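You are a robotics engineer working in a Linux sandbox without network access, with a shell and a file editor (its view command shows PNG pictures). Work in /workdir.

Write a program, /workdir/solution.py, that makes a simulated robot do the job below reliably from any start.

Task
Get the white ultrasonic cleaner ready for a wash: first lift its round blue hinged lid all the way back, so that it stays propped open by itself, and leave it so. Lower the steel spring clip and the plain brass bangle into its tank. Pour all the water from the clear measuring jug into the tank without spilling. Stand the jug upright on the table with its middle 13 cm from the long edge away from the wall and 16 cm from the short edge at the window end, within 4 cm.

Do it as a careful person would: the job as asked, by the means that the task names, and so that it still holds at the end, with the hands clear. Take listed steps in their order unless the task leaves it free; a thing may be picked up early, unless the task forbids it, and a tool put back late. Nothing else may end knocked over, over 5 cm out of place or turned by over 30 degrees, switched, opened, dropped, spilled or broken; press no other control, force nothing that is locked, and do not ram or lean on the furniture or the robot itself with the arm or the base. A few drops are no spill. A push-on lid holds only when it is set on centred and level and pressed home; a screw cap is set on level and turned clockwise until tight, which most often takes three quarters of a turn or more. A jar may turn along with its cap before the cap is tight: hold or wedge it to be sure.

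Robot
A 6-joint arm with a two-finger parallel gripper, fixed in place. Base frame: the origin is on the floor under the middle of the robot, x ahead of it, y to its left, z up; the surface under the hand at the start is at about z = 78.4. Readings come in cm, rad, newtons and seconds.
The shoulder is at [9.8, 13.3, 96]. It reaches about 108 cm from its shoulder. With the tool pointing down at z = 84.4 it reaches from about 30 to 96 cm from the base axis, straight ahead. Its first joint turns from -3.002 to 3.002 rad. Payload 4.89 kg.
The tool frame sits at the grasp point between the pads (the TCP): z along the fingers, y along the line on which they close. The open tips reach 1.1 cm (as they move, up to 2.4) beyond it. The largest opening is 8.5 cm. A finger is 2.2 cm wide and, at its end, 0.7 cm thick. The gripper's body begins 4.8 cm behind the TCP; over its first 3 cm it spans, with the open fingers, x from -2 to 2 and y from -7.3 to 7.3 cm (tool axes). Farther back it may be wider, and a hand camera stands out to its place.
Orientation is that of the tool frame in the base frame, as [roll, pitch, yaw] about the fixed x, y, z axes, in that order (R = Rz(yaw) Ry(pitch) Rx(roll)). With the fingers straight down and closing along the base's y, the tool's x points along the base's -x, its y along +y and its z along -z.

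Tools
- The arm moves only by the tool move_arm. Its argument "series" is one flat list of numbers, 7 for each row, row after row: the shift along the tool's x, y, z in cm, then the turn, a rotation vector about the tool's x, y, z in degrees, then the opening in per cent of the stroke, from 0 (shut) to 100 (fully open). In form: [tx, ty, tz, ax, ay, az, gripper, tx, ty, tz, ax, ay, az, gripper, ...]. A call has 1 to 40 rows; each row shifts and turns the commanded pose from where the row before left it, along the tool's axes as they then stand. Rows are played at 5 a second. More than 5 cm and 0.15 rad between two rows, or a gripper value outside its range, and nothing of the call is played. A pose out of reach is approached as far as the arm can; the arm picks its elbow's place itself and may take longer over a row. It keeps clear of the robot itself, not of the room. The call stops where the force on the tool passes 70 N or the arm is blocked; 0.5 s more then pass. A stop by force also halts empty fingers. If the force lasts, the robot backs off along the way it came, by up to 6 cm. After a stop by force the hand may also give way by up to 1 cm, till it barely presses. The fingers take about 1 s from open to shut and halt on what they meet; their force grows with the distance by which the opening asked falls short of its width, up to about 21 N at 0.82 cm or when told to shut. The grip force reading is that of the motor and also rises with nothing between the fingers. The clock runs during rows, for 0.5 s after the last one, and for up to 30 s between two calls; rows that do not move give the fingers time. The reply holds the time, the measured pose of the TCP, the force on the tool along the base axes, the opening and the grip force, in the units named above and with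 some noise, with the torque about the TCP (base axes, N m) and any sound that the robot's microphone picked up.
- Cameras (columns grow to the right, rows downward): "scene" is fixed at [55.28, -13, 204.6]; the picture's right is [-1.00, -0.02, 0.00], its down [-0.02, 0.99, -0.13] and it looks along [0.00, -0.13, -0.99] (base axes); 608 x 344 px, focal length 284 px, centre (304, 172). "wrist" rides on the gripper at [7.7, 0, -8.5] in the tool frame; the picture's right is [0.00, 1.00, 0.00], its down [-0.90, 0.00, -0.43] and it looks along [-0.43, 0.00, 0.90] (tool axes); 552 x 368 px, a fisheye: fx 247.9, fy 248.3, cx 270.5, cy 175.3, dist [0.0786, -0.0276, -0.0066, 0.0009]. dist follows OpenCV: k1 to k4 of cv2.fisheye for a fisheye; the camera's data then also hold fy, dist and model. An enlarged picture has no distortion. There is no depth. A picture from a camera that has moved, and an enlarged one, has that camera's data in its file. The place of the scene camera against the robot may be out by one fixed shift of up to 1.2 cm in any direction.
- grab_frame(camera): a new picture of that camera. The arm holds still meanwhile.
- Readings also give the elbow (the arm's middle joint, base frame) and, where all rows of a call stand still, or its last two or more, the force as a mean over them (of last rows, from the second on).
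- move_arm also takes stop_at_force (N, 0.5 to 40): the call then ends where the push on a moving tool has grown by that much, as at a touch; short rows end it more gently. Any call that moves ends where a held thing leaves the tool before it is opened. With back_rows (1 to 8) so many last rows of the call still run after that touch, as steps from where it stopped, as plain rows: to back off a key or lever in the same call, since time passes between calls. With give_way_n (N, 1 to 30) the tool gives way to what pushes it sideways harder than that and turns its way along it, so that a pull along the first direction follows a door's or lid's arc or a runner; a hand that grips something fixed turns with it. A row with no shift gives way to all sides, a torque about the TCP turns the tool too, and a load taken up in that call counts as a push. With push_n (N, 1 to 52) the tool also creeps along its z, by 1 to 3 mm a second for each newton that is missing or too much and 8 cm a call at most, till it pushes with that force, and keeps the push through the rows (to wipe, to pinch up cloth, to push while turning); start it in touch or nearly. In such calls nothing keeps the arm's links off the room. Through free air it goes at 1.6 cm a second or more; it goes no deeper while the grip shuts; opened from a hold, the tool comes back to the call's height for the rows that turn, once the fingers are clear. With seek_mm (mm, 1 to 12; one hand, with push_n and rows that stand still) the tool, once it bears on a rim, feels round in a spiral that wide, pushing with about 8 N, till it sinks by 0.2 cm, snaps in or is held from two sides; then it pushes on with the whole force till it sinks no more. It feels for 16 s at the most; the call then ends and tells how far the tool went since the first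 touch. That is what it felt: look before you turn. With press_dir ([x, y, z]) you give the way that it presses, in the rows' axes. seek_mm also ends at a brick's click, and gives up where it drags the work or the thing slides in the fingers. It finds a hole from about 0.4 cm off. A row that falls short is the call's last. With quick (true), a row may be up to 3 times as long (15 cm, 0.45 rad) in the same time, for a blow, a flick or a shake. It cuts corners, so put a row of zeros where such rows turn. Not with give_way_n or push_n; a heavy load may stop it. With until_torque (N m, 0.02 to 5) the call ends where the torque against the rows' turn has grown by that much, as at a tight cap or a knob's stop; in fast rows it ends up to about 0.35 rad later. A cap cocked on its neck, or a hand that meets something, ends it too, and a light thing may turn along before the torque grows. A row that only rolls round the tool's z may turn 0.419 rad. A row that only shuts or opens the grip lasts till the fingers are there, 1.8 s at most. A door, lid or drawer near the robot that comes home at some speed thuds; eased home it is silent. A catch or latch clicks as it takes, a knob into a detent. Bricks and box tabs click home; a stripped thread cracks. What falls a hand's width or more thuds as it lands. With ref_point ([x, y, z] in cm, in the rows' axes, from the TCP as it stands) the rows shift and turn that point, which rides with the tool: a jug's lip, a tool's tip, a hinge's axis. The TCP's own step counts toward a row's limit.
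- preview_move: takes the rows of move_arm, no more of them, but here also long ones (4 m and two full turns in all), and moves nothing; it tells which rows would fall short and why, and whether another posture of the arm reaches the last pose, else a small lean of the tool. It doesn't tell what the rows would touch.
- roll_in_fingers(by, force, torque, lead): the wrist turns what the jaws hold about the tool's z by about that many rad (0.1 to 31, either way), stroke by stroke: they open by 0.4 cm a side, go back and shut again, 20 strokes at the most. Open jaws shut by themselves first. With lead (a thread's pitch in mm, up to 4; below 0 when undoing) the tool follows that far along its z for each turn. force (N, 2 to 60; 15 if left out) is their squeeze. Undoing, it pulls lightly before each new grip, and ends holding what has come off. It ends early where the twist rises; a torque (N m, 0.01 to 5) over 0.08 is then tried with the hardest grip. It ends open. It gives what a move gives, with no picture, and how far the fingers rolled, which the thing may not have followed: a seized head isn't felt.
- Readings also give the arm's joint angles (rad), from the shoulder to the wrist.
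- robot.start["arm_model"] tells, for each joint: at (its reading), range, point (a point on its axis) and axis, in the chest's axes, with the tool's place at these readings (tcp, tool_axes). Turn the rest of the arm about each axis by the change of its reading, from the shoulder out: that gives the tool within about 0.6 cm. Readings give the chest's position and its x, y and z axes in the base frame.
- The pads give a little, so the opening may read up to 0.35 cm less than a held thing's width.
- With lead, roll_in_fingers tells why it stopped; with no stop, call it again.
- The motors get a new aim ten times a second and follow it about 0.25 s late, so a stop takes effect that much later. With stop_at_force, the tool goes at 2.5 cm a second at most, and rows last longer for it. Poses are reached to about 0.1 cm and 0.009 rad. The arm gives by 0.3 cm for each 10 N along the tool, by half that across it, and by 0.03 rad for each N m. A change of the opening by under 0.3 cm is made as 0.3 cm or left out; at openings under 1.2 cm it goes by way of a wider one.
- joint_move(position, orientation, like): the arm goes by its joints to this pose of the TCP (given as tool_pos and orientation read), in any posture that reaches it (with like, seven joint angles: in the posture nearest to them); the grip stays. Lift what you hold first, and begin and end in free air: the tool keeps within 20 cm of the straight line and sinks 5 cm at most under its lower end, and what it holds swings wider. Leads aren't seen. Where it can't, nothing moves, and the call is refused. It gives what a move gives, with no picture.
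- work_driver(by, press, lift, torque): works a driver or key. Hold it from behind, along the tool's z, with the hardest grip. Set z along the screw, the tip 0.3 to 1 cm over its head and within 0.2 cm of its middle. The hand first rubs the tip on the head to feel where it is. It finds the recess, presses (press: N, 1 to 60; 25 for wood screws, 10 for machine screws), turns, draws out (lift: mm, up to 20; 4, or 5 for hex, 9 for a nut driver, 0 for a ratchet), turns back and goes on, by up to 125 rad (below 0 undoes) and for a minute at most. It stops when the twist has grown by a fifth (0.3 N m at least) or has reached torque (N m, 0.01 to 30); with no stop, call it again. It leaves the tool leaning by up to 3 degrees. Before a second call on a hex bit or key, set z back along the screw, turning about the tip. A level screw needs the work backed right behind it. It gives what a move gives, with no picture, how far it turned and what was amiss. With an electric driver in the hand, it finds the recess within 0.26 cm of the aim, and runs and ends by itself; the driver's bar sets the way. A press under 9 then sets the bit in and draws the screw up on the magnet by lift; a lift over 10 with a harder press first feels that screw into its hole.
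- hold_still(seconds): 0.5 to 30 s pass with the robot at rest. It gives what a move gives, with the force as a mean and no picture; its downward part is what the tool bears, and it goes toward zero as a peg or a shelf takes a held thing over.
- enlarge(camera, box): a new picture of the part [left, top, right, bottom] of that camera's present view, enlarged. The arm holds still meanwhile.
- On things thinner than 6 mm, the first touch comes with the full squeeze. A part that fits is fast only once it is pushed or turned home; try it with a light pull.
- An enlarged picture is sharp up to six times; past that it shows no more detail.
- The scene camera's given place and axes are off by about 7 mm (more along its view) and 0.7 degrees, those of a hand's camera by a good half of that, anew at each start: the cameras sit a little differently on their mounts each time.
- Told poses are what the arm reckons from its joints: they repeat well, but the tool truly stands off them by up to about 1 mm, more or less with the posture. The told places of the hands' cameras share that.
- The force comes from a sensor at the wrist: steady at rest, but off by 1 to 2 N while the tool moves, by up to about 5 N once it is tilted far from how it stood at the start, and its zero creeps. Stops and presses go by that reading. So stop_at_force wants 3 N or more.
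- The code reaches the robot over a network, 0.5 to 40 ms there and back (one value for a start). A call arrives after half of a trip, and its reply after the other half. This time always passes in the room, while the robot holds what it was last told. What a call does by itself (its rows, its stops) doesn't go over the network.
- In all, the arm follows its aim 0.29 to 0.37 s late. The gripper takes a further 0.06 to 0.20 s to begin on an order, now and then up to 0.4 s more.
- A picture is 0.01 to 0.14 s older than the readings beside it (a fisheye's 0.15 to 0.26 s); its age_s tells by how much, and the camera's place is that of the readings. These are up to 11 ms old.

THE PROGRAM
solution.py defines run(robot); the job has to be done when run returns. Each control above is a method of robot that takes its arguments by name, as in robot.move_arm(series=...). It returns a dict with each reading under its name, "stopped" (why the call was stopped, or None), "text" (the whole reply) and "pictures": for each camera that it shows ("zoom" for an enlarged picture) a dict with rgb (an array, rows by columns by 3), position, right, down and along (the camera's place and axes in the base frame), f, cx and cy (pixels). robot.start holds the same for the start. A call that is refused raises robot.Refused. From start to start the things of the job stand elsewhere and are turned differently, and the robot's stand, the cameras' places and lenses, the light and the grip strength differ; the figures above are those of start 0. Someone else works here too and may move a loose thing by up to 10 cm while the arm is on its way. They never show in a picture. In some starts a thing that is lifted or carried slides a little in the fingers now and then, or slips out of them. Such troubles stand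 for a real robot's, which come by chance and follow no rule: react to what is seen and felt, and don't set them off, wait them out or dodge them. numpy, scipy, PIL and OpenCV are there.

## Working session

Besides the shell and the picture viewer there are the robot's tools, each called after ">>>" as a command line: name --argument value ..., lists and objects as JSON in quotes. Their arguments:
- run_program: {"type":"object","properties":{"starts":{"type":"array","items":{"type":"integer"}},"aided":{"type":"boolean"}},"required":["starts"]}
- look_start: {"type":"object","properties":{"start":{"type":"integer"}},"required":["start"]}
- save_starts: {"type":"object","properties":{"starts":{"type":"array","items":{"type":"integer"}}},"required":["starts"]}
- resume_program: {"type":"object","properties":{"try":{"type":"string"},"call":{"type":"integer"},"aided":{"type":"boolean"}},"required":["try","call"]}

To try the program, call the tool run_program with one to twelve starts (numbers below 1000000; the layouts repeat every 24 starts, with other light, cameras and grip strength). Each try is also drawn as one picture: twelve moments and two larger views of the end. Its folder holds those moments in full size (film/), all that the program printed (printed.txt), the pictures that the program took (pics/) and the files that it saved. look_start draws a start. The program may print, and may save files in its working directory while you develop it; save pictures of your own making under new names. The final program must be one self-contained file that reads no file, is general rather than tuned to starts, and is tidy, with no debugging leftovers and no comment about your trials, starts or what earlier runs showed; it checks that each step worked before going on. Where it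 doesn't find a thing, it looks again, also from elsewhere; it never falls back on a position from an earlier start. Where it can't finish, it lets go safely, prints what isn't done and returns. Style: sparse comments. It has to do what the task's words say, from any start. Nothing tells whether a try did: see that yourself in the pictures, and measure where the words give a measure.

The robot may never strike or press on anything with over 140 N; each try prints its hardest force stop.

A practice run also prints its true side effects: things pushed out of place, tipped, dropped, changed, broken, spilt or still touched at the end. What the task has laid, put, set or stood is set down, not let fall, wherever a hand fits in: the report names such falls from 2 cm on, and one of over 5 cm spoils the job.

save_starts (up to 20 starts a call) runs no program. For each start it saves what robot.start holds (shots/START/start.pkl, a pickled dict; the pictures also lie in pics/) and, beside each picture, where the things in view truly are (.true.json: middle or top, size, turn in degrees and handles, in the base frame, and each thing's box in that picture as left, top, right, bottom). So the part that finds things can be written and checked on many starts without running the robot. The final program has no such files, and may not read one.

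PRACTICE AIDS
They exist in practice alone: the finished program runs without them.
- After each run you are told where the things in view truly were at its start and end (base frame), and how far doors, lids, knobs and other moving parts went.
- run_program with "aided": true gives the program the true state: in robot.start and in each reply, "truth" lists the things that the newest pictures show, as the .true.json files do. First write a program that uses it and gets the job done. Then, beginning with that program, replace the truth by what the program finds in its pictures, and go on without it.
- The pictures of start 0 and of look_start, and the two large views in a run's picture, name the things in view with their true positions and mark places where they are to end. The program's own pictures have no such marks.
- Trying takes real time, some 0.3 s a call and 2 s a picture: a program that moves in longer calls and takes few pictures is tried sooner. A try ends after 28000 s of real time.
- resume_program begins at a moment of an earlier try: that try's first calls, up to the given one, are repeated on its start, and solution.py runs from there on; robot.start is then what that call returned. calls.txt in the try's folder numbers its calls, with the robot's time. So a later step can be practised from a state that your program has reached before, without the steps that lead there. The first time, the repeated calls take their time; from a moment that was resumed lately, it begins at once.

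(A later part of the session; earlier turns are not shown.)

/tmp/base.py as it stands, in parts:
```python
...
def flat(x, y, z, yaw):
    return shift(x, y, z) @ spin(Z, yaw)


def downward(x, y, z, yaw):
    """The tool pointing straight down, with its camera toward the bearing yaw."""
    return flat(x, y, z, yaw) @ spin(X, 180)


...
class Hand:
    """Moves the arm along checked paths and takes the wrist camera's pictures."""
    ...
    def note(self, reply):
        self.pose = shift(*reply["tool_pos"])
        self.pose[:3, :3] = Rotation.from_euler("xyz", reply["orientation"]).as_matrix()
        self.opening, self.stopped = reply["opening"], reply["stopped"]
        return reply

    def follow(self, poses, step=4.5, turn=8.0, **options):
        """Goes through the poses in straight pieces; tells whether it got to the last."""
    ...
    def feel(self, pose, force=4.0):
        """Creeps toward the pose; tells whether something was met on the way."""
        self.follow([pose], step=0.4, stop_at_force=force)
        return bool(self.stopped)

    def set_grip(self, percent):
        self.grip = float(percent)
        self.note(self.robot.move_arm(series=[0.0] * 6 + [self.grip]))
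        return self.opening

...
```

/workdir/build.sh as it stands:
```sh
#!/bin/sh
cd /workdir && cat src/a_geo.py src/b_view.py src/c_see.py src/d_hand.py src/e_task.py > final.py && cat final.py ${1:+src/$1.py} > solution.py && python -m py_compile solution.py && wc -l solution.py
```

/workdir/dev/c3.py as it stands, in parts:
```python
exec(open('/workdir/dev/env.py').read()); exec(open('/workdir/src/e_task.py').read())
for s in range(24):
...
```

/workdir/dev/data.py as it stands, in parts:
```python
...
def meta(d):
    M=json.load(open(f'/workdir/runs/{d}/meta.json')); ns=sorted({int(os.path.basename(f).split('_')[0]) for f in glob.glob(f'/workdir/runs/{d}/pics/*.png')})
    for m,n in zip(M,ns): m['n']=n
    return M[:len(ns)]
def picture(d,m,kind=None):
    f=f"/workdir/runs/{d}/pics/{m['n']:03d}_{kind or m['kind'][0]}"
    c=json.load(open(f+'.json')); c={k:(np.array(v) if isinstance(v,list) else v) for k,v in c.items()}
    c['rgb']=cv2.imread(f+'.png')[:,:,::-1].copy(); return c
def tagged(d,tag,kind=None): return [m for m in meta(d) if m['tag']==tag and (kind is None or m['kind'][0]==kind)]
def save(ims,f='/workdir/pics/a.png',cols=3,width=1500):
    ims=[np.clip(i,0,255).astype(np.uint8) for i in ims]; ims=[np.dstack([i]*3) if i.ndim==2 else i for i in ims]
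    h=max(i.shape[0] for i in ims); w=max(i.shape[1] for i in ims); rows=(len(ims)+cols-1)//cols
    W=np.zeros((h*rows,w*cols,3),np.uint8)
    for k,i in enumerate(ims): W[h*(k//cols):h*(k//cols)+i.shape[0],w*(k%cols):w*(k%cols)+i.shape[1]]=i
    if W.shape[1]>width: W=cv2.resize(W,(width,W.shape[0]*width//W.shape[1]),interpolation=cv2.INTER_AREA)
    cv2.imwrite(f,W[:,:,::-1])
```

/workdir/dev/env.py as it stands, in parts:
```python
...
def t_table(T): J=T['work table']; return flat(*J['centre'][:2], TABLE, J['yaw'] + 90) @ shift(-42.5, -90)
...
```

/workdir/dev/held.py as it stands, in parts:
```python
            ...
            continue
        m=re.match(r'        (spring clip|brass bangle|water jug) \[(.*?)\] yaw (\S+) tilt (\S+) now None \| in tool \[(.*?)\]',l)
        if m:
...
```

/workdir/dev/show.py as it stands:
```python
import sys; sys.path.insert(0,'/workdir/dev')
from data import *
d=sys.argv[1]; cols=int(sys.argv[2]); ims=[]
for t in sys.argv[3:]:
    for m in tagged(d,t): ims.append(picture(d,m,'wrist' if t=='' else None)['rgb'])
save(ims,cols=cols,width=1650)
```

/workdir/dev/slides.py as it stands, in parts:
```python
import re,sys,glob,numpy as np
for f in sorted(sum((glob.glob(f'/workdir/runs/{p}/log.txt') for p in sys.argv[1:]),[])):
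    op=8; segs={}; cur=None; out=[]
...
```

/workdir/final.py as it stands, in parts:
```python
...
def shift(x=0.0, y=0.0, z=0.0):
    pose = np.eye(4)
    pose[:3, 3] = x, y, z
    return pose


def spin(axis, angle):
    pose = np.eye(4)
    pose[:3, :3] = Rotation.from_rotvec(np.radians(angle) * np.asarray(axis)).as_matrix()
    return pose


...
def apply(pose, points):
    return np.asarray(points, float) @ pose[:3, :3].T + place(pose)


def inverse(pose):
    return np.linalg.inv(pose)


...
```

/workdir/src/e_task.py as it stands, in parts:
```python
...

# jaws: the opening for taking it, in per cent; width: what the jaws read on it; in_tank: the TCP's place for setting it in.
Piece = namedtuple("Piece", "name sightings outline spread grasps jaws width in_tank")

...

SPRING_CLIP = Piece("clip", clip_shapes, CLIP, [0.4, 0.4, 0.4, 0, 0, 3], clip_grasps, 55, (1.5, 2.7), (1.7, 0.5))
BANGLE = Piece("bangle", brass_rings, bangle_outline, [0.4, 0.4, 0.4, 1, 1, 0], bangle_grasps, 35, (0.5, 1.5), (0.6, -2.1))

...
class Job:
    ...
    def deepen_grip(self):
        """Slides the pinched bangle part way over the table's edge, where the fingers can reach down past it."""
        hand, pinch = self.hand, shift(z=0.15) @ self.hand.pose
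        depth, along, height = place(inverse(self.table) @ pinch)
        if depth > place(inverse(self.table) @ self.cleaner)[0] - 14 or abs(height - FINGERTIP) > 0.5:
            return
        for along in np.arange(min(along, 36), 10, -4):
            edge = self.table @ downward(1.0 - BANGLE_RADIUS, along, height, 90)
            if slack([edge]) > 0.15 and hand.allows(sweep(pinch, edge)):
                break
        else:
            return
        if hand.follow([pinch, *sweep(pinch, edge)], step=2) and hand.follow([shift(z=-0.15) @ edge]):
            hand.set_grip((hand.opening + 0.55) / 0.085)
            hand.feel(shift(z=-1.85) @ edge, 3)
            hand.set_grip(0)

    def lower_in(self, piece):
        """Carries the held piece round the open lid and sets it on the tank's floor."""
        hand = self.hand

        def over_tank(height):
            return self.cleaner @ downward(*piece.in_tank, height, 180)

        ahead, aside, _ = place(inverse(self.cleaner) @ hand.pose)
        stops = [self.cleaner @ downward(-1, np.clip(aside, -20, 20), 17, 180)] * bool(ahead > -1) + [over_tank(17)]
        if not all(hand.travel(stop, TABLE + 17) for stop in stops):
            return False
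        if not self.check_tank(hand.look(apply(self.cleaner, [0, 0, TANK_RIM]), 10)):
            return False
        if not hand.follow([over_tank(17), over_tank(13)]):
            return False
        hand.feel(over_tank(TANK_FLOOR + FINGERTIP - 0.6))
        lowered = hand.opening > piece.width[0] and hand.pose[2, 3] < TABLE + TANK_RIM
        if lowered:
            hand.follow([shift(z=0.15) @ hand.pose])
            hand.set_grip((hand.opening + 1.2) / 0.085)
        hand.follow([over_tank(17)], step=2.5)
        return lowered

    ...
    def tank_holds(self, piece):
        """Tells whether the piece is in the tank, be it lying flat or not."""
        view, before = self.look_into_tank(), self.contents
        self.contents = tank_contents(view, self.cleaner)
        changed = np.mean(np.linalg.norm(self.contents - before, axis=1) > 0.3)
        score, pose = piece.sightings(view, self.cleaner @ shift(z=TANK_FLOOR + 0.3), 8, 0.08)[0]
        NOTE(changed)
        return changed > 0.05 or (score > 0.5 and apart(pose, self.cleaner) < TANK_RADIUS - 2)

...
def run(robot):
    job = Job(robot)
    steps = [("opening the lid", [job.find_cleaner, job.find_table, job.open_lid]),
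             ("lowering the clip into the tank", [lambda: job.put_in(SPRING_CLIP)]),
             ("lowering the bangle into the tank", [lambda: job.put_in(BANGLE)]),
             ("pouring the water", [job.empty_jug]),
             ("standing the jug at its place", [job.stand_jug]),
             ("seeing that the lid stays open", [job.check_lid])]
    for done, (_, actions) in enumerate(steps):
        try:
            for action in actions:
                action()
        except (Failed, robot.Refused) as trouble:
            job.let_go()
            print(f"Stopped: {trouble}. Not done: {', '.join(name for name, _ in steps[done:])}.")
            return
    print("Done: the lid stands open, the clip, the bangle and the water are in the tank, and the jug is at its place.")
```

```bash
cd /workdir; for r in 021_start8 021_start17; do echo == $r; sed -n '/deepen_grip/,/=lower_in @put_in:bangle/p' runs/$r/log.txt | grep -v "hold_still\|enlarge" | sed 's/  */ /g;s/now None//;s/; the commanded.*//' | cut -c1-130; done; grep -h "note\|water_tint\|!!" runs/021_*/log.txt | sed 's/  */ /g' | tr '\n' ';'
```

```text
== 021_start8
 [122 move_arm:deepen_grip t207.7 [18.12, -33.7, 80.51] op 1.00]
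 brass bangle [21.0, -33.7, 78.5] yaw -87.0 tilt 0  | in tool [-0. 2.9 2. ]
 [123 move_arm:deepen_grip t208.6 [17.98, -33.75, 80.42] op 1.00]
 brass bangle [20.8, -33.8, 78.4] yaw -87.0 tilt 0  | in tool [-0. 2.8 2. ]
 [124 move_arm:deepen_grip t210.3 [17.98, -33.75, 80.42] op 1.52]
 [125 move_arm:deepen_grip t212.0 [17.91, -33.8, 79.29] op 1.52] stopped: stopped in row 5: the force on the tool changed by as mu
 [126 move_arm:deepen_grip t213.2 [18.0, -33.83, 79.36] op 0.96]
 brass bangle [20.9, -33.9, 78.4] yaw -89.0 tilt 0  | in tool [-0. 2.9 1. ]
 [127 move_arm:take:bangle t214.3 [18.0, -33.81, 82.39] op 0.96]
 brass bangle [20.9, -33.8, 81.4] yaw -89.0 tilt 0  | in tool [0. 2.9 1. ]
 =take @put_in:bangle True
 [128 move_arm:lower_in:bangle t219.2 [63.65, -30.79, 94.89] op 0.92]
 brass bangle [63.6, -27.9, 93.2] yaw 0.0 tilt 1  | in tool [0.1 2.9 1.7]
 brass bangle [63.6, -28.0, 93.3] yaw 0.0 tilt 1  | in tool [0. 2.8 1.6]
 spot_tank @check_tank (<63.12 -28.83 78.00 y-0.2 t0> 0.82)
 [131 move_arm:lower_in:bangle t221.4 [63.75, -30.95, 91.05] op 0.92]
 brass bangle [63.8, -28.1, 89.4] yaw 0.0 tilt 1  | in tool [-0. 2.8 1.7]
 [132 move_arm:lower_in:bangle t224.8 [63.77, -30.91, 86.39] op 0.92] stopped: stopped in row 15: the force on the tool changed by
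 brass bangle [63.8, -28.0, 84.8] yaw 0.0 tilt 1  | in tool [-0. 2.9 1.6]
 [133 move_arm:lower_in:bangle t225.7 [63.74, -30.91, 86.49] op 0.92]
 brass bangle [63.8, -28.0, 84.9] yaw 0.0 tilt 1  | in tool [-0.1 2.9 1.6]
 [134 move_arm:lower_in:bangle t226.8 [63.75, -30.91, 86.49] op 2.12]
 spring clip [62.9, -27.7, 82.8] yaw -75.0 tilt 1  | in tool [0.9 3.2 3.7]
 brass bangle [63.9, -28.2, 83.6] yaw 0.0 tilt 13  | in tool [-0.1 2.7 2.9]
 [135 move_arm:lower_in:bangle t228.2 [63.69, -30.86, 94.99] op 2.12]
 spring clip [63.0, -27.7, 82.8] yaw -75.0 tilt 1  | in tool [ 0.7 3.1 12.2]
 brass bangle [64.0, -28.2, 83.6] yaw 0.0 tilt 13  | in tool [-0.3 2.6 11.4]
 =lower_in @put_in:bangle True
== 021_start17
 [122 move_arm:deepen_grip t210.6 [39.41, -6.96, 80.49] op 1.05]
 brass bangle [41.5, -4.9, 78.4] yaw -86.0 tilt 0  | in tool [-0. 2.9 2.1]
 [123 move_arm:deepen_grip t211.4 [39.41, -6.95, 80.47] op 1.05]
 [124 move_arm:deepen_grip t213.2 [39.4, -6.95, 80.47] op 1.56]
 [125 move_arm:deepen_grip t214.8 [39.37, -7.06, 78.74] op 1.56]
 [126 move_arm:deepen_grip t216.1 [39.38, -7.07, 78.74] op 0.99]
 brass bangle [41.5, -5.0, 78.4] yaw -87.0 tilt 0  | in tool [-0. 3. 0.3]
 [127 move_arm:take:bangle t217.2 [39.36, -7.06, 81.75] op 0.99]
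 brass bangle [41.5, -5.0, 81.4] yaw -87.0 tilt 0  | in tool [-0.1 3. 0.4]
 =take @put_in:bangle True
 [128 move_arm:lower_in:bangle t222.0 [66.94, 30.01, 95.03] op 0.99]
 brass bangle [64.9, 32.1, 94.7] yaw 3.0 tilt 0  | in tool [-0. 2.9 0.3]
 brass bangle [64.9, 32.1, 94.7] yaw 3.0 tilt 1  | in tool [-0. 3. 0.3]
 spot_tank @check_tank (<65.07 31.09 78.00 y45.0 t0> 0.82)
 [131 move_arm:lower_in:bangle t224.2 [67.02, 30.05, 91.02] op 0.99]
 brass bangle [65.0, 32.2, 90.7] yaw 3.0 tilt 0  | in tool [-0.1 2.9 0.3]
 [132 move_arm:lower_in:bangle t227.8 [67.0, 30.03, 86.03] op 0.99] stopped: stopped in row 15: the force on the tool changed by a
 spring clip [64.6, 31.7, 82.8] yaw -29.0 tilt 1  | in tool [0.5 2.9 3.2]
 brass bangle [65.0, 32.2, 85.7] yaw 3.0 tilt 0  | in tool [-0.1 2.9 0.3]
 [133 move_arm:lower_in:bangle t228.7 [66.99, 30.02, 86.22] op 0.99]
 brass bangle [65.0, 32.2, 85.8] yaw 3.0 tilt 0  | in tool [-0.1 2.9 0.4]
 [134 move_arm:lower_in:bangle t229.9 [66.83, 30.17, 86.26] op 2.04]
 lid of the ult [72.2, 37.9, 97.2] yaw None tilt None now 102.0 | in tool [ -9.2 1.7 -11. ]
 spring clip [64.1, 32.1, 82.9] yaw -26.0 tilt 1  | in tool [0.6 3.3 3.4]
 ultrasonic cle [64.2, 30.1, 83.4] yaw -44.0 tilt 1  | in tool [1.9 1.8 2.9]
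 brass bangle [64.8, 32.3, 83.8] yaw 0.0 tilt 13  | in tool [-0.1 2.9 2.5]
 [135 move_arm:lower_in:bangle t231.4 [67.12, 29.89, 94.98] op 2.19]
 lid of the ult [71.9, 38.1, 97.2] yaw None tilt None now 102.0 | in tool [-9.2 2.4 -2.3]
 spring clip [64.1, 32.2, 82.8] yaw -26.0 tilt 1  | in tool [ 0.4 3.8 12.2]
 ultrasonic cle [64.1, 30.1, 83.3] yaw -44.0 tilt 0  | in tool [ 1.9 2.3 11.7]
 brass bangle [64.7, 32.4, 83.7] yaw 0.0 tilt 13  | in tool [-0.1 3.5 11.3]
 =lower_in @put_in:bangle True
 note @tank_holds:clip 0.04; note @tank_holds:bangle 0.09; water_tint @empty_jug 0.09; note @tank_holds:clip 0.04; note @tank_holds:bangle 0.11; water_tint @empty_jug 0.10; note @tank_holds:clip 0.05; note @tank_holds:bangle 0.09; water_tint @empty_jug 0.09; note @tank_holds:clip 0.05; note @tank_holds:bangle 0.09; water_tint @empty_jug 0.09;
```

View /workdir/runs/021_start15/film.png

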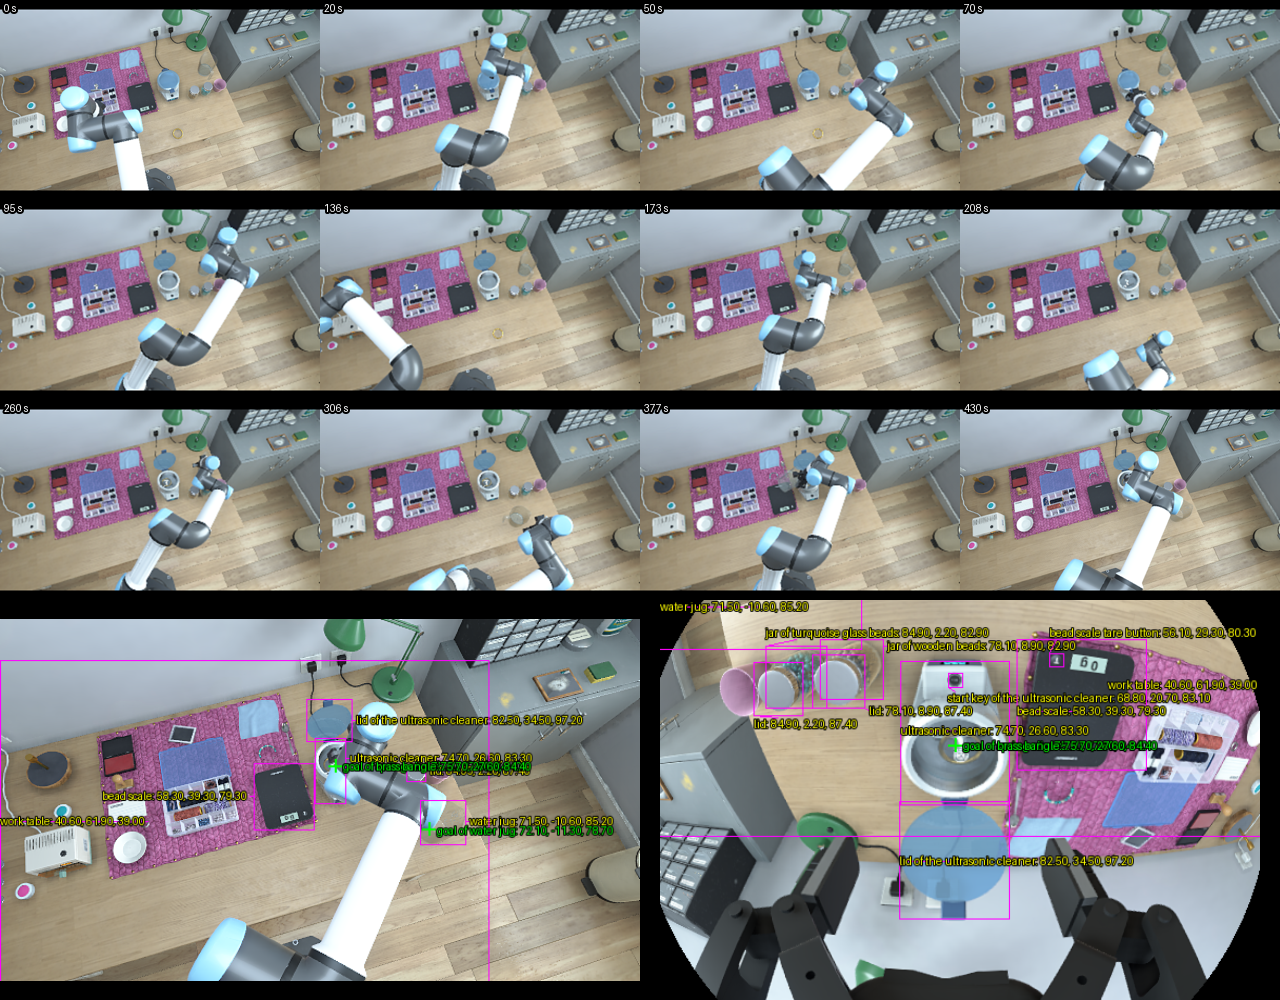

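```bash
cd /workdir && grep -n "look_into_tank" runs/021_start17/log.txt | head -6 | cut -c1-110; grep "calibrate" runs/021_start17/log.txt; cat src/a_geo.py src/b_view.py src/c_see.py src/d_hand.py > /tmp/base.py; cat /tmp/base.py - > solution.py <<'EOF'

def mkhand(robot):
    h=Hand.__new__(Hand); h.robot=robot; h.grip=0.0; h.correction=np.eye(4); h.obstacles=[]; h.note(robot.start); return h
def run(robot):
    h=mkhand(robot); C=flat(65.0,31.1,78,45)
    for op in (12,26,41):
        h.set_grip(op); out=[]
        for x,y in ((0,-0.5),(0,-1.2),(0,-1.7),(0,-2.2),(0,-2.8),(1.7,0.5),(1.7,1.2)):
            h.follow([C@downward(x,y,12,180)]); met=h.feel(C@downward(x,y,6.5,180),3.5)
            out.append('(%.1f,%.1f) %.2f'%(x,y,h.pose[2,3]-78)); h.follow([C@downward(x,y,12,180)])
        print(h.opening,out)
EOF
```

```text
72:  [51 move_arm:look_into_tank t86.6 [56.72, 22.87, 114.08] op 8.52]
73:  [52 move_arm:look_into_tank t87.5 [56.71, 22.87, 114.08] op 8.52]
74:  [53 move_arm:look_into_tank t89.6 [63.62, 29.57, 105.28] op 8.52]
75:  [54 hold_still:look_into_tank t90.6 [63.62, 29.56, 105.3] op 8.52]
76:  [55 enlarge:look_into_tank t90.6 [63.62, 29.56, 105.3] op 8.52]
141:  [102 move_arm:look_into_tank t179.6 [65.73, 32.83, 94.97] op 3.51]
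    calibrate @measure_cleaner (<64.98 31.11 78.00 y45.0 t0> <0.03 0.04 -0.28 y-0.4 t0> 0.80)
```

>>> resume_program --try "runs/021_start17" --call 53

```text
start 17: the program ran to its end; ended at 200 s after 66 calls; force stops 0; side effects: none; picture: runs/022_start17/film.png
truly, at the start (base frame, cm): lid of the ultrasonic cleaner middle [65.0, 31.1, 89.0], turned to -0.0 degrees (shut 0.0, open 102.0); ultrasonic cleaner middle [64.1, 30.1, 83.3], turned -45.0 degrees; brass bangle middle [41.5, 4.2, 78.4], turned -86.0 degrees; water jug middle [93.3, 14.1, 85.2], turned -165.0 degrees; work table middle [30.0, 65.4, 39.0], turned -45.0 degrees
truly, at the end (base frame, cm): lid of the ultrasonic cleaner middle [71.9, 38.1, 97.2], turned to 102.0 degrees (shut 0.0, open 102.0); spring clip middle [38.2, 75.6, 78.8], turned -45.0 degrees; ultrasonic cleaner middle [64.1, 30.1, 83.3], turned -44.0 degrees; brass bangle middle [41.5, 4.2, 78.4], turned -86.0 degrees; water jug middle [93.3, 14.1, 85.2], turned -165.0 degrees; work table middle [30.0, 65.4, 39.0], turned -45.0 degrees; start key of the ultrasonic cleaner middle [58.3, 24.2, 83.1], slid to -0.0 (shut 0.0, open 0.2); lid middle [67.5, 12.4, 87.4], turned -45.0 degrees; bead scale tare button middle [45.5, 32.8, 80.3], slid to -0.0 (shut 0.0, open 0.2); jar of wooden beads middle [67.5, 12.4, 82.9], turned -45.0 degrees; bead scale middle [47.7, 42.8, 79.3], turned -45.0 degrees; bead spoon middle [68.6, 53.1, 79.1], turned 45.0 degrees; ultrasonic cleaner cord middle [83.5, 46.8, 78.8]; half strung turquoise bangle middle [59.8, 57.0, 78.8], turned -45.0 degrees; lid middle [74.2, 5.7, 87.4], turned -45.0 degrees; jar of turquoise glass beads middle [74.2, 5.7, 82.9],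 turned -45.0 degrees
truly, parts that move: lid of the ultrasonic cleaner turns from 0 (shut) to 102 (open) degrees: -0 at the start, -0 to 102 on the way, 102 at the end; start key of the ultrasonic cleaner slides from 0 (shut) to 2 (open) mm: -0 at the start, -0 to -0 on the way, -0 at the end; bead scale tare button slides from 0 (shut) to 2 (open) mm: -0 at the start, -0 to -0 on the way, -0 at the end
1.05 ['(0.0,-0.5) 6.96', '(0.0,-1.2) 6.96', '(0.0,-1.7) 7.10', '(0.0,-2.2) 8.02', '(0.0,-2.8) 8.51', '(1.7,0.5) 6.95', '(1.7,1.2) 7.08']
2.25 ['(0.0,-0.5) 6.96', '(0.0,-1.2) 7.12', '(0.0,-1.7) 8.06', '(0.0,-2.2) 8.50', '(0.0,-2.8) 8.68', '(1.7,0.5) 6.94', '(1.7,1.2) 8.01']
3.45 ['(0.0,-0.5) 6.85', '(0.0,-1.2) 8.09', '(0.0,-1.7) 8.42', '(0.0,-2.2) 8.65', '(0.0,-2.8) 8.94', '(1.7,0.5) 7.34', '(1.7,1.2) 8.32']
```

```bash
cd /workdir && python - <<'EOF'
def rep(a,b):
    global s
    assert s.count(a)==1,(s.count(a),a)
    s=s.replace(a,b)
s=open('src/e_task.py').read()
rep("# jaws: the opening for taking it, in per cent; width: what the jaws read on it; in_tank: the TCP's place for setting it in.",
    "# jaws: the opening for taking it, in per cent; width: what the jaws read on it;\n# in_tank: the TCP's x and y for setting it in, and the lean that keeps the knuckles off the rim.")
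rep('(1.7, 0.5))','(1.6, 0.2, 0))'); rep('(0.6, -2.1))','(0.4, -1.9, 10))')
rep('''            return self.cleaner @ downward(*piece.in_tank, height, 180)
''','''            x, y, lean = piece.in_tank
            return self.cleaner @ downward(x, y, height, 180) @ spin(X, lean)
''')
rep('hand.set_grip((hand.opening + 1.2) / 0.085)','hand.set_grip((hand.opening + 0.9) / 0.085)')
rep('hand.feel(shift(z=-1.85) @ edge, 3)','hand.feel(shift(z=-1.85) @ edge)')
rep('changed > 0.05','changed > 0.02')
open('src/e_task.py','w').write(s)
EOF
./build.sh spy
cat > dev/summ.py <<'EOF'
exec(open('/workdir/dev/env.py').read())
import re
for f in sorted(sum((glob.glob(f'/workdir/runs/{p}/log.txt') for p in sys.argv[1:]),[])):
    d=f.split('/')[-2]; L=open(f).read(); M=meta(d); T=M[-1]['truth']
    def g(p): return re.findall(p,L)
    s=d+' '+open(f.replace('log.txt','printed.txt')).read().strip().replace('\n',' / ')[:90].replace('Done: the lid stands open, the clip, the bangle and the water are in the tank, and the jug','OK')[:70]
    if 'work table' in T:
        F=t_table(T); c=g(r'spot_corner @\S+ \(<(\S+) (\S+) \S+ y(\S+)')
        if c: e=inverse(F)@flat(float(c[-1][0]),float(c[-1][1]),78,float(c[-1][2])); s+=' | corner x%d u@36 %.2f v %.2f'%(len(c),apply(e,[0,36,0])[0],e[1,3])
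        J=T['water jug']; s+=' | jug %s t%s'%(apply(inverse(F),J['centre'])[:2].round(1),J['tilt'])
    s+=' | grip '+','.join(g(r'deepen_grip t\S+ \[\S+ \S+ (\S+)\] op 1\.[5-9]')[1:2])
    s+=' rel '+','.join(x for x in g(r'lower_in:\S+ t\S+ \[\S+ \S+ (\S+)\] op \S+ stopped'))
    s+=' tint '+','.join(g(r'water_tint @\S+ (\S+)'))+' ch '+','.join(g(r'note @tank_holds\S+ (\S+)'))
    s+=' takes %d/%d'%(len(g('=take @')),len(g('=take_jug')))
    print(s)
    for l in g(r'!!.*')+g(r'=\S+ @\S+ False'): print('      ',l[:130])
EOF
python dev/summ.py '021_*'
```

```text
1333 solution.py
021_start15 OK | corner x2 u@36 0.06 v 0.32 | jug [13.1 16.9] t0 | grip 79.57 rel 84.88,86.34 tint 0.09 ch 0.04,0.09 takes 2/2
021_start17 OK | corner x2 u@36 -0.03 v 0.17 | jug [13.2 16.7] t0 | grip 78.74 rel 84.92,86.03 tint 0.10 ch 0.04,0.11 takes 2/1
021_start22 OK | corner x2 u@36 -0.21 v 0.13 | jug [13.2 16.7] t0 | grip 78.68 rel 84.89,86.31 tint 0.09 ch 0.05,0.09 takes 2/1
021_start8 OK | corner x2 u@36 0.10 v 0.23 | jug [13.1 16.8] t0 | grip 79.29 rel 84.91,86.39 tint 0.09 ch 0.05,0.09 takes 2/1
```

>>> run_program --starts '[24,25,26,27,28,29]' --aided true

```text
start 24: the program ran to its end; ended at 416 s after 239 calls; force stops 0; side effects: jug tipped; picture: runs/023_start24/film.png
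truly, at the start (base frame, cm): lid of the ultrasonic cleaner middle [62.9, -24.0, 89.0], turned to -0.0 degrees (shut 0.0, open 102.0); ultrasonic cleaner middle [61.6, -24.0, 83.3], turned -90.0 degrees; brass bangle middle [39.5, -21.9, 78.4], turned 150.0 degrees; water jug middle [70.5, -45.7, 85.2], turned -63.0 degrees; work table middle [62.5, 25.0, 39.0], turned -90.0 degrees
truly, at the end (base frame, cm): lid of the ultrasonic cleaner middle [72.7, -24.1, 97.2], turned to 102.0 degrees (shut 0.0, open 102.0); ultrasonic cleaner middle [61.6, -24.0, 83.3], turned -90.0 degrees; water jug middle [13.5, -73.2, 4.8], turned 15.0 degrees; work table middle [62.5, 25.0, 39.0], turned -90.0 degrees; lid middle [51.5, -48.5, 87.4], turned -90.0 degrees; lid middle [51.5, -39.0, 87.4], turned -90.0 degrees; jar of turquoise glass beads middle [51.5, -48.5, 82.9], turned -90.0 degrees; weighing cup middle [51.5, -58.0, 81.8], turned -90.0 degrees; jar of wooden beads middle [51.5, -39.0, 82.9], turned -90.0 degrees
truly, parts that move: lid of the ultrasonic cleaner turns from 0 (shut) to 102 (open) degrees: -0 at the start, -0 to 102 on the way, 102 at the end; start key of the ultrasonic cleaner slides from 0 (shut) to 2 (open) mm: -0 at the start, -0 to -0 on the way, -0 at the end; bead scale tare button slides from 0 (shut) to 2 (open) mm: -0 at the start, -0 to -0 on the way, -0 at the end; tray of the UV lamp slides from 0 (shut) to 92 (open) mm: 0 at the start, 0 to 0 on the way, 0 at the end; start key of the UV lamp slides from 0 (shut) to 2 (open) mm: -0 at the start, -0 to -0 on the way, -0 at the end; jaw of the spring clip turns from 0 (shut) to 32 (open) degrees: -0 at the start, -0 to -0 on the way, -0 at the end; desk lamp switch slides from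 0 (shut) to 2 (open) mm: -0 at the start, -0 to -0 on the way, -0 at the end
Stopped: the jug slipped out of the fingers. Not done: pouring the water, standing the jug at its place, seeing that the lid stays open.

start 25: the program ran to its end; ended at 385 s after 223 calls; force stops 0; side effects: none; picture: runs/023_start25/film.png
truly, at the start (base frame, cm): lid of the ultrasonic cleaner middle [72.0, 24.0, 89.0], turned to -0.0 degrees (shut 0.0, open 102.0); ultrasonic cleaner middle [71.1, 23.1, 83.3], turned -45.0 degrees; brass bangle middle [47.9, -2.2, 78.4], turned 4.0 degrees; water jug middle [99.8, 8.0, 85.2], turned -168.0 degrees; work table middle [37.1, 58.4, 39.0], turned -45.0 degrees; spool of purple and white waxed thread middle [40.1, 53.4, 80.5], turned -45.0 degrees
truly, at the end (base frame, cm): lid of the ultrasonic cleaner middle [79.1, 30.9, 97.2], turned to 102.0 degrees (shut 0.0, open 102.0); ultrasonic cleaner middle [71.3, 23.0, 83.3], turned -45.0 degrees; water jug middle [68.2, -14.3, 85.2], turned 135.0 degrees; work table middle [37.1, 58.4, 39.0], turned -45.0 degrees; lid middle [74.6, 5.3, 87.4], turned -45.0 degrees; start key of the ultrasonic cleaner middle [65.4, 17.1, 83.1], slid to -0.0 (shut 0.0, open 0.2); jar of wooden beads middle [74.6, 5.3, 82.9], turned -45.0 degrees; lid middle [81.3, -1.4, 87.4], turned -45.0 degrees; bead scale tare button middle [52.6, 25.8, 80.3], slid to -0.0 (shut 0.0, open 0.2); jar of turquoise glass beads middle [81.3, -1.4, 82.9], turned -45.0 degrees; bead scale middle [54.8, 35.7, 79.3], turned -45.0 degrees
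truly, parts that move: lid of the ultrasonic cleaner turns from 0 (shut) to 102 (open) degrees: -0 at the start, -0 to 102 on the way, 102 at the end; start key of the ultrasonic cleaner slides from 0 (shut) to 2 (open) mm: -0 at the start, -0 to -0 on the way, -0 at the end; bead scale tare button slides from 0 (shut) to 2 (open) mm: -0 at the start, -0 to -0 on the way, -0 at the end; tray of the UV lamp slides from 0 (shut) to 92 (open) mm: 0 at the start, 0 to 0 on the way, 0 at the end; start key of the UV lamp slides from 0 (shut) to 2 (open) mm: -0 at the start, -0 to -0 on the way, -0 at the end; jaw of the spring clip turns from 0 (shut) to 32 (open) degrees: -0 at the start, -0 to -0 on the way, -0 at the end; desk lamp switch slides from 0 (shut) to 2 (open) mm: -0 at the start, -0 to -0 on the way, -0 at the end
Done: the lid stands open, the clip, the bangle and the water are in the tank, and the jug is at its place.

start 26: the program ran to its end; ended at 385 s after 223 calls; force stops 0; side effects: none; picture: runs/023_start26/film.png
truly, at the start (base frame, cm): lid of the ultrasonic cleaner middle [62.9, -29.0, 89.0], turned to -0.0 degrees (shut 0.0, open 102.0); ultrasonic cleaner middle [61.6, -29.0, 83.3], turned -90.0 degrees; brass bangle middle [41.2, -36.4, 78.4], turned 118.0 degrees; water jug middle [68.0, -58.1, 85.2], turned 24.0 degrees; work table middle [62.5, 20.0, 39.0], turned -90.0 degrees
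truly, at the end (base frame, cm): lid of the ultrasonic cleaner middle [72.7, -29.0, 97.2], turned to 101.2 degrees (shut 0.0, open 102.0); ultrasonic cleaner middle [61.6, -29.0, 83.3], turned -90.0 degrees; water jug middle [33.1, -53.5, 85.2], turned 89.0 degrees; work table middle [62.5, 20.0, 39.0], turned -90.0 degrees; lid middle [51.5, -44.0, 87.4], turned -90.0 degrees; start key of the ultrasonic cleaner middle [53.3, -29.1, 83.1], slid to -0.0 (shut 0.0, open 0.2); jar of wooden beads middle [51.5, -44.0, 82.9], turned -90.0 degrees; lid middle [51.5, -53.5, 87.4], turned -90.0 degrees; bead scale tare button middle [50.4, -14.0, 80.3], slid to -0.0 (shut 0.0, open 0.2); jar of turquoise glass beads middle [51.5, -53.5, 82.9], turned -90.0 degrees; bead scale middle [59.0, -8.5, 79.3], turned -90.0 degrees
truly, parts that move: lid of the ultrasonic cleaner turns from 0 (shut) to 102 (open) degrees: -0 at the start, -0 to 102 on the way, 101.2 at the end; start key of the ultrasonic cleaner slides from 0 (shut) to 2 (open) mm: -0 at the start, -0 to -0 on the way, -0 at the end; bead scale tare button slides from 0 (shut) to 2 (open) mm: -0 at the start, -0 to -0 on the way, -0 at the end; tray of the UV lamp slides from 0 (shut) to 92 (open) mm: 0 at the start, 0 to 0 on the way, 0 at the end; start key of the UV lamp slides from 0 (shut) to 2 (open) mm: -0 at the start, -0 to -0 on the way, -0 at the end; jaw of the spring clip turns from 0 (shut) to 32 (open) degrees: -0 at the start, -0 to -0 on the way, -0 at the end; desk lamp switch slides from 0 (shut) to 2 (open) mm: -0 at the start, -0 to -0 on the way, -0 at the end
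Done: the lid stands open, the clip, the bangle and the water are in the tank, and the jug is at its place.

start 27: the program ran to its end; ended at 388 s after 223 calls; force stops 0; side effects: none; picture: runs/023_start27/film.png
truly, at the start (base frame, cm): lid of the ultrasonic cleaner middle [68.5, 34.6, 89.0], turned to -0.0 degrees (shut 0.0, open 102.0); ultrasonic cleaner middle [67.6, 33.7, 83.3], turned -45.0 degrees; brass bangle middle [42.8, 21.6, 78.4], turned -158.0 degrees; water jug middle [92.2, 24.4, 85.2], turned 177.0 degrees; work table middle [33.6, 69.0, 39.0], turned -45.0 degrees
truly, at the end (base frame, cm): lid of the ultrasonic cleaner middle [75.5, 41.6, 97.2], turned to 102.0 degrees (shut 0.0, open 102.0); ultrasonic cleaner middle [67.6, 33.7, 83.3], turned -45.0 degrees; water jug middle [64.0, -3.6, 85.2], turned 138.0 degrees; work table middle [33.6, 69.0, 39.0], turned -45.0 degrees; lid middle [71.1, 15.9, 87.4], turned -45.0 degrees; start key of the ultrasonic cleaner middle [61.7, 27.8, 83.1], slid to -0.0 (shut 0.0, open 0.2); jar of wooden beads middle [71.1, 15.9, 82.9], turned -45.0 degrees; lid middle [77.8, 9.2, 87.4], turned -45.0 degrees; bead scale tare button middle [49.1, 36.4, 80.3], slid to -0.0 (shut 0.0, open 0.2); jar of turquoise glass beads middle [77.8, 9.2, 82.9], turned -45.0 degrees; bead scale middle [51.2, 46.3, 79.3], turned -45.0 degrees
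truly, parts that move: lid of the ultrasonic cleaner turns from 0 (shut) to 102 (open) degrees: -0 at the start, -0 to 102 on the way, 102 at the end; start key of the ultrasonic cleaner slides from 0 (shut) to 2 (open) mm: -0 at the start, -0 to -0 on the way, -0 at the end; bead scale tare button slides from 0 (shut) to 2 (open) mm: -0 at the start, -0 to -0 on the way, -0 at the end; tray of the UV lamp slides from 0 (shut) to 92 (open) mm: 0 at the start, 0 to 0 on the way, 0 at the end; start key of the UV lamp slides from 0 (shut) to 2 (open) mm: -0 at the start, -0 to -0 on the way, -0 at the end; jaw of the spring clip turns from 0 (shut) to 32 (open) degrees: -0 at the start, -0 to -0 on the way, -0 at the end; desk lamp switch slides from 0 (shut) to 2 (open) mm: -0 at the start, -0 to -0 on the way, -0 at the end
Done: the lid stands open, the clip, the bangle and the water are in the tank, and the jug is at its place.

start 28: the program ran to its end; ended at 384 s after 223 calls; force stops 0; side effects: none; picture: runs/023_start28/film.png
truly, at the start (base frame, cm): lid of the ultrasonic cleaner middle [62.9, -24.0, 89.0], turned to -0.0 degrees (shut 0.0, open 102.0); ultrasonic cleaner middle [61.6, -24.0, 83.3], turned -90.0 degrees; brass bangle middle [28.0, -30.5, 78.4], turned 5.0 degrees; water jug middle [68.4, -55.8, 85.2], turned 104.0 degrees; work table middle [62.5, 25.0, 39.0], turned -90.0 degrees; spool of purple and white waxed thread middle [61.1, 19.4, 80.5], turned -90.0 degrees; banded hank of black cord middle [67.1, 16.6, 80.9], turned -90.0 degrees; banded hank of black cord middle [67.1, 14.6, 80.9], turned -90.0 degrees; copper brown leather cord middle [69.2, 20.4, 81.6]; spool of rust brown waxed thread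 middle [61.1, 29.5, 80.5], turned -90.0 degrees; bead box middle [63.0, 25.0, 80.5], turned -90.0 degrees; spool of black waxed thread middle [65.1, 27.2, 80.4], turned -90.0 degrees; tied coil of black cord middle [69.2, 20.1, 80.1], turned -90.0 degrees
truly, at the end (base frame, cm): lid of the ultrasonic cleaner middle [72.8, -24.0, 97.2], turned to 102.0 degrees (shut 0.0, open 102.0); ultrasonic cleaner middle [61.6, -24.1, 83.3], turned -90.0 degrees; water jug middle [33.0, -48.0, 85.2], turned 79.0 degrees; work table middle [62.5, 25.0, 39.0], turned -90.0 degrees; lid middle [51.5, -39.0, 87.4], turned -90.0 degrees; start key of the ultrasonic cleaner middle [53.3, -24.1, 83.1], slid to -0.0 (shut 0.0, open 0.2); jar of wooden beads middle [51.5, -39.0, 82.9], turned -90.0 degrees; lid middle [51.5, -48.5, 87.4], turned -90.0 degrees; bead scale tare button middle [50.4, -9.0, 80.3], slid to -0.0 (shut 0.0, open 0.2); jar of turquoise glass beads middle [51.5, -48.5, 82.9], turned -90.0 degrees; bead scale middle [59.0, -3.5, 79.3], turned -90.0 degrees
truly, parts that move: lid of the ultrasonic cleaner turns from 0 (shut) to 102 (open) degrees: -0 at the start, -0 to 102 on the way, 102 at the end; start key of the ultrasonic cleaner slides from 0 (shut) to 2 (open) mm: -0 at the start, -0 to -0 on the way, -0 at the end; bead scale tare button slides from 0 (shut) to 2 (open) mm: -0 at the start, -0 to -0 on the way, -0 at the end; tray of the UV lamp slides from 0 (shut) to 92 (open) mm: 0 at the start, 0 to 0 on the way, 0 at the end; start key of the UV lamp slides from 0 (shut) to 2 (open) mm: -0 at the start, -0 to -0 on the way, -0 at the end; jaw of the spring clip turns from 0 (shut) to 32 (open) degrees: -0 at the start, -0 to -0 on the way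, -0 at the end; desk lamp switch slides from 0 (shut) to 2 (open) mm: -0 at the start, -0 to -0 on the way, -0 at the end
Done: the lid stands open, the clip, the bangle and the water are in the tank, and the jug is at its place.

start 29: the program ran to its end; ended at 374 s after 223 calls; force stops 0; side effects: none; picture: runs/023_start29/film.png
truly, at the start (base frame, cm): lid of the ultrasonic cleaner middle [68.5, 27.5, 89.0], turned to -0.0 degrees (shut 0.0, open 102.0); spring clip middle [41.8, 72.0, 78.8], turned -45.0 degrees; ultrasonic cleaner middle [67.6, 26.6, 83.3], turned -45.0 degrees; brass bangle middle [33.9, 7.2, 78.4], turned -10.0 degrees; water jug middle [95.0, 14.5, 85.2], turned 148.0 degrees; work table middle [33.6, 61.9, 39.0], turned -45.0 degrees; lid middle [71.1, 8.9, 87.4], turned -45.0 degrees; lid middle [77.8, 2.2, 87.4], turned -45.0 degrees
truly, at the end (base frame, cm): lid of the ultrasonic cleaner middle [75.4, 34.4, 97.2], turned to 101.2 degrees (shut 0.0, open 102.0); ultrasonic cleaner middle [67.6, 26.6, 83.3], turned -45.0 degrees; water jug middle [64.1, -10.7, 85.2], turned 135.0 degrees; work table middle [33.6, 61.9, 39.0], turned -45.0 degrees; lid middle [71.1, 8.9, 87.4], turned -45.0 degrees; start key of the ultrasonic cleaner middle [61.7, 20.7, 83.1], slid to -0.0 (shut 0.0, open 0.2); jar of wooden beads middle [71.1, 8.9, 82.9], turned -45.0 degrees; lid middle [77.8, 2.2, 87.4], turned -45.0 degrees; bead scale tare button middle [49.1, 29.3, 80.3], slid to -0.0 (shut 0.0, open 0.2); jar of turquoise glass beads middle [77.8, 2.2, 82.9], turned -45.0 degrees; bead scale middle [51.2, 39.3, 79.3], turned -45.0 degrees
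truly, parts that move: lid of the ultrasonic cleaner turns from 0 (shut) to 102 (open) degrees: -0 at the start, -0 to 102 on the way, 101.2 at the end; start key of the ultrasonic cleaner slides from 0 (shut) to 2 (open) mm: -0 at the start, -0 to -0 on the way, -0 at the end; bead scale tare button slides from 0 (shut) to 2 (open) mm: -0 at the start, -0 to -0 on the way, -0 at the end; tray of the UV lamp slides from 0 (shut) to 92 (open) mm: 0 at the start, 0 to 0 on the way, 0 at the end; start key of the UV lamp slides from 0 (shut) to 2 (open) mm: -0 at the start, -0 to -0 on the way, -0 at the end; jaw of the spring clip turns from 0 (shut) to 32 (open) degrees: -0 at the start, -0 to -0 on the way, -0 at the end; desk lamp switch slides from 0 (shut) to 2 (open) mm: -0 at the start, -0 to -0 on the way, -0 at the end
Done: the lid stands open, the clip, the bangle and the water are in the tank, and the jug is at its place.
```

```bash
cd /workdir && python dev/summ.py '023_*'; sed -n '/move_arm:take_jug/,$p' runs/023_start24/log.txt | grep -v "hold_still\|enlarge\|locate_jug\|lid of the\|ultrasonic" | sed 's/  */ /g;s/now None//;s/; the commanded.*//' | cut -c1-135 | tail -78
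```

```text
023_start24 Stopped: the jug slipped out of the fingers. Not done: pouring the wat | corner x2 u@36 -0.16 v 0.28 | jug [13.1 16.7] t4 | grip 78.75 rel 84.89,86.69 tint  ch 0.03,0.10 takes 2/2
023_start25 OK | corner x2 u@36 0.04 v 0.32 | jug [13.1 16.6] t0 | grip 79.67 rel 84.86,86.57 tint 0.10 ch 0.05,0.09 takes 2/1
023_start26 OK | corner x2 u@36 -0.13 v 0.22 | jug [13.1 16.5] t0 | grip 79.26 rel 84.9,86.59 tint 0.08 ch 0.04,0.09 takes 2/1
023_start27 OK | corner x2 u@36 -0.01 v 0.33 | jug [12.7 17.2] t0 | grip 79.41 rel 84.89,86.08 tint 0.09 ch 0.05,0.11 takes 2/1
023_start28 OK | corner x2 u@36 -0.02 v 0.26 | jug [13. 17.] t0 | grip 79.48 rel 84.91,86.63 tint 0.09 ch 0.06,0.11 takes 2/1
023_start29 OK | corner x2 u@36 -0.23 v 0.19 | jug [12.7 17.1] t0 | grip 78.77 rel 84.96,86.53 tint 0.09 ch 0.04,0.08 takes 2/1
 water jug [33.5, -34.4, 98.3] yaw 59.0 tilt 2  | in tool [-1.4 5.3 5.1]
 track_jug @watch_jug (<-0.01 5.24 12.40 y-1.8 t177> 0.65)
 [167 move_arm:set_jug_down t295.6 [37.17, -38.95, 92.99] op 0.48]
 water jug [33.4, -34.6, 88.2] yaw 59.0 tilt 1  | in tool [-1.4 5.3 5.1]
 track_jug @watch_jug (<-0.08 5.25 12.40 y-3.0 t177> 0.62)
 [170 move_arm:set_jug_down t298.4 [37.07, -39.01, 92.27] op 0.48]
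 water jug [33.3, -34.6, 87.5] yaw 58.0 tilt 1  | in tool [-1.4 5.3 5.1]
 [171 move_arm:set_jug_down t300.6 [37.02, -39.01, 90.06] op 0.48] stopped: stopped in row 8: the force on the tool changed by as much 
 water jug [33.3, -34.6, 85.3] yaw 58.0 tilt 1  | in tool [-1.4 5.3 5.1]
 [172 move_arm:set_jug_down t302.1 [37.03, -38.95, 90.07] op 4.28]
 water jug [33.4, -34.7, 85.2] yaw 58.0 tilt 0  | in tool [-1.3 5.1 5.2]
 [173 move_arm:set_jug_down t303.5 [37.03, -38.95, 98.08] op 4.28]
 =move_jug @empty_jug None
 [184 move_arm:take_jug t323.2 [20.59, -33.61, 109.28] op 4.72]
 [185 move_arm:take_jug t328.9 [27.6, -32.77, 96.56] op 4.72]
 settle @take_jug (<32.63 -35.87 78.00 y-121.6 t0> 0.57) moved 0.14
 [188 move_arm:take_jug t334.2 [27.69, -32.66, 89.63] op 4.72]
 [189 move_arm:take_jug t335.9 [27.69, -32.67, 89.65] op 0.64]
 water jug [33.1, -34.5, 85.3] yaw 58.0 tilt 1  | in tool [2.9 5.3 4. ]
 [190 move_arm:take_jug t337.2 [27.62, -32.75, 91.55] op 0.64]
 water jug [33.0, -34.6, 87.2] yaw 57.0 tilt 0  | in tool [2.8 5.3 3.9]
 =take_jug @empty_jug True
 [191 move_arm:steer_jug t339.4 [36.02, -32.65, 103.11] op 0.60]
 water jug [41.3, -34.8, 98.6] yaw 56.0 tilt 2  | in tool [2.6 5.3 4.2]
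 track_jug @watch_jug (<3.43 4.87 11.26 y179.0 t163> 0.59)
 [194 move_arm:steer_jug t343.4 [51.07, -28.67, 102.91] op 0.60]
 water jug [56.8, -29.2, 98.5] yaw 71.0 tilt 1  | in tool [2.6 5.3 4.2]
 track_jug @watch_jug (<3.51 4.54 11.12 y179.3 t162> 0.57)
 [197 move_arm:steer_jug t347.5 [56.71, -11.75, 102.77] op 0.56]
 water jug [62.3, -10.6, 98.4] yaw 88.0 tilt 1  | in tool [2.6 5.3 4.2]
 track_jug @watch_jug (<3.48 4.50 11.11 y179.8 t162> 0.53)
 spot_tank @check_tank (<62.84 -23.83 78.00 y-0.1 t0> 0.53)
 [202 move_arm:steer_jug t353.4 [56.94, -12.81, 101.43] op 0.56]
 water jug [62.6, -9.5, 98.3] yaw 88.0 tilt 31  | in tool [2.7 5.3 4.2]
 water jug [62.6, -9.5, 98.3] yaw 88.0 tilt 30  | in tool [2.6 5.3 4.2]
 track_jug @watch_jug (<3.51 4.62 11.20 y179.1 t162> 0.58)
 [205 move_arm:steer_jug t358.7 [56.8, -15.17, 99.09] op 0.56]
 water jug [62.4, -10.9, 97.4] yaw 85.0 tilt 54  | in tool [2.6 5.3 4.2]
 track_jug @watch_jug (<3.50 4.45 11.13 y179.7 t162> 0.53)
 [208 move_arm:steer_jug t365.9 [56.86, -16.68, 97.93] op 0.56]
 water jug [62.5, -12.2, 97.7] yaw 83.0 tilt 72  | in tool [2.6 5.3 4.1]
 water jug [62.5, -12.2, 97.7] yaw 83.0 tilt 71  | in tool [2.6 5.3 4.1]
 track_jug @watch_jug (<3.55 4.44 11.16 y-179.9 t162> 0.55)
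 [211 move_arm:steer_jug t372.0 [57.04, -18.18, 98.44] op 0.56]
 water jug [62.7, -13.7, 98.9] yaw 73.0 tilt 81  | in tool [2.3 5.4 4.3]
 track_jug @watch_jug (<3.27 4.72 11.34 y179.7 t163> 0.56)
 [214 move_arm:steer_jug t378.0 [56.77, -19.79, 99.23] op 0.56]
 water jug [62.4, -15.5, 100.7] yaw -56.0 tilt 95  | in tool [2.4 5.3 4.3]
 track_jug @watch_jug (<3.03 4.58 11.29 y-179.5 t164> 0.61)
 [217 move_arm:steer_jug t382.4 [56.98, -21.92, 99.48] op 0.56]
 water jug [62.6, -18.2, 102.2] yaw -84.0 tilt 111  | in tool [2.4 5.3 4.3]
 track_jug @watch_jug (<3.01 4.54 11.25 y-179.6 t164> 0.61)
 [221 move_arm:steer_jug t390.9 [56.84, -15.38, 99.0] op 0.56]
 water jug [62.5, -11.0, 97.5] yaw 86.0 tilt 56  | in tool [2.4 5.4 4.4]
 track_jug @watch_jug (<3.09 4.53 11.32 y-179.3 t164> 0.55)
 [224 move_arm:steer_jug t396.0 [56.94, -11.58, 102.85] op 0.56]
 water jug [62.5, -10.5, 98.4] yaw 88.0 tilt 1  | in tool [2.3 5.3 4.3]
 water jug [62.6, -10.5, 98.4] yaw 88.0 tilt 1  | in tool [2.4 5.4 4.3]
 track_jug @watch_jug (<3.00 4.68 11.33 y-179.7 t164> 0.54)
 =pour @empty_jug True
 [227 move_arm:steer_jug t400.1 [41.53, -17.79, 102.96] op 0.56]
 water jug [47.1, -16.6, 98.5] yaw 88.0 tilt 1  | in tool [2.4 5.3 4.3]
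 track_jug @watch_jug (<2.95 4.62 11.36 y-179.6 t165> 0.59)
 [230 move_arm:steer_jug t403.9 [34.5, -33.7, 102.84] op 0.56]
 water jug [40.1, -32.4, 98.4] yaw 88.0 tilt 1  | in tool [2.4 5.3 4.3]
 track_jug @watch_jug (<3.07 4.73 11.39 y-179.7 t164> 0.55)
 [233 move_arm:steer_jug t407.8 [27.51, -49.34, 103.04] op 0.52]
 water jug [33.1, -48.4, 98.4] yaw 87.0 tilt 4  | in tool [2.2 5.3 4.5]
 water jug [33.1, -48.3, 98.4] yaw 87.0 tilt 4  | in tool [2.3 5.3 4.5]
 track_jug @watch_jug (<2.57 4.79 11.64 y-179.2 t166> 0.63)
 [236 move_arm:set_jug_down t412.3 [27.56, -49.5, 99.11] op 0.00] stopped: stopped in row 11: the held thing left the tool
 water jug [25.3, -51.0, 86.5] yaw 104.0 tilt 51  | in tool [ 1.7 -3. 12.4]
 [237 move_arm:set_jug_down t413.3 [27.49, -49.82, 103.11] op 0.00] heard=thud
 water jug [11.2, -71.8, 6.8] yaw 14.0 tilt 98  | in tool [ 0.5 -21.8 97.7]
 [238 move_arm:let_go t414.8 [27.48, -49.81, 103.11] op 3.79] heard=thud
 water jug [13.5, -73.2, 4.8] yaw 15.0 tilt 86  | in tool [ -0.4 -19.7 100.1]
 [239 move_arm:let_go t416.3 [27.49, -49.79, 111.13] op 3.79]
 =let_go @ None
```

```bash
cd /workdir && cat /tmp/base.py - > solution.py <<'EOF'

def mkhand(robot):
    h=Hand.__new__(Hand); h.robot=robot; h.grip=0.0; h.correction=np.eye(4); h.obstacles=[]; n=h.note
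    def note(r):
        n(r); show(h,r); return r
    h.note=note; h.note(robot.start); return h
def show(h,r,tag=''):
    for t in r.get('truth') or []:
        if t['name']=='water jug': print(tag,r['t'],r['tool_pos'][2],np.round(apply(inverse(h.pose),t['centre']),2),t['tilt'],r['opening'],r['grip_force'],r['ft_force'],r['stopped'] and r['stopped'][:50])
def run(robot):
    h=mkhand(robot)
    for k in range(10):
        h.feel(shift(z=-1.2)@h.pose,6)
        if h.opening<0.2: break
EOF
python dev/show.py 023_start24 4 watch_jug; python - <<'EOF'
import sys; sys.path.insert(0,'/workdir/dev')
from data import *
d='023_start24'; M=tagged(d,'watch_jug')
save([picture(d,m)['rgb'] for m in (M[4],M[9],M[-1])],cols=3,width=1400)
EOF
```

```text
(no output)
```

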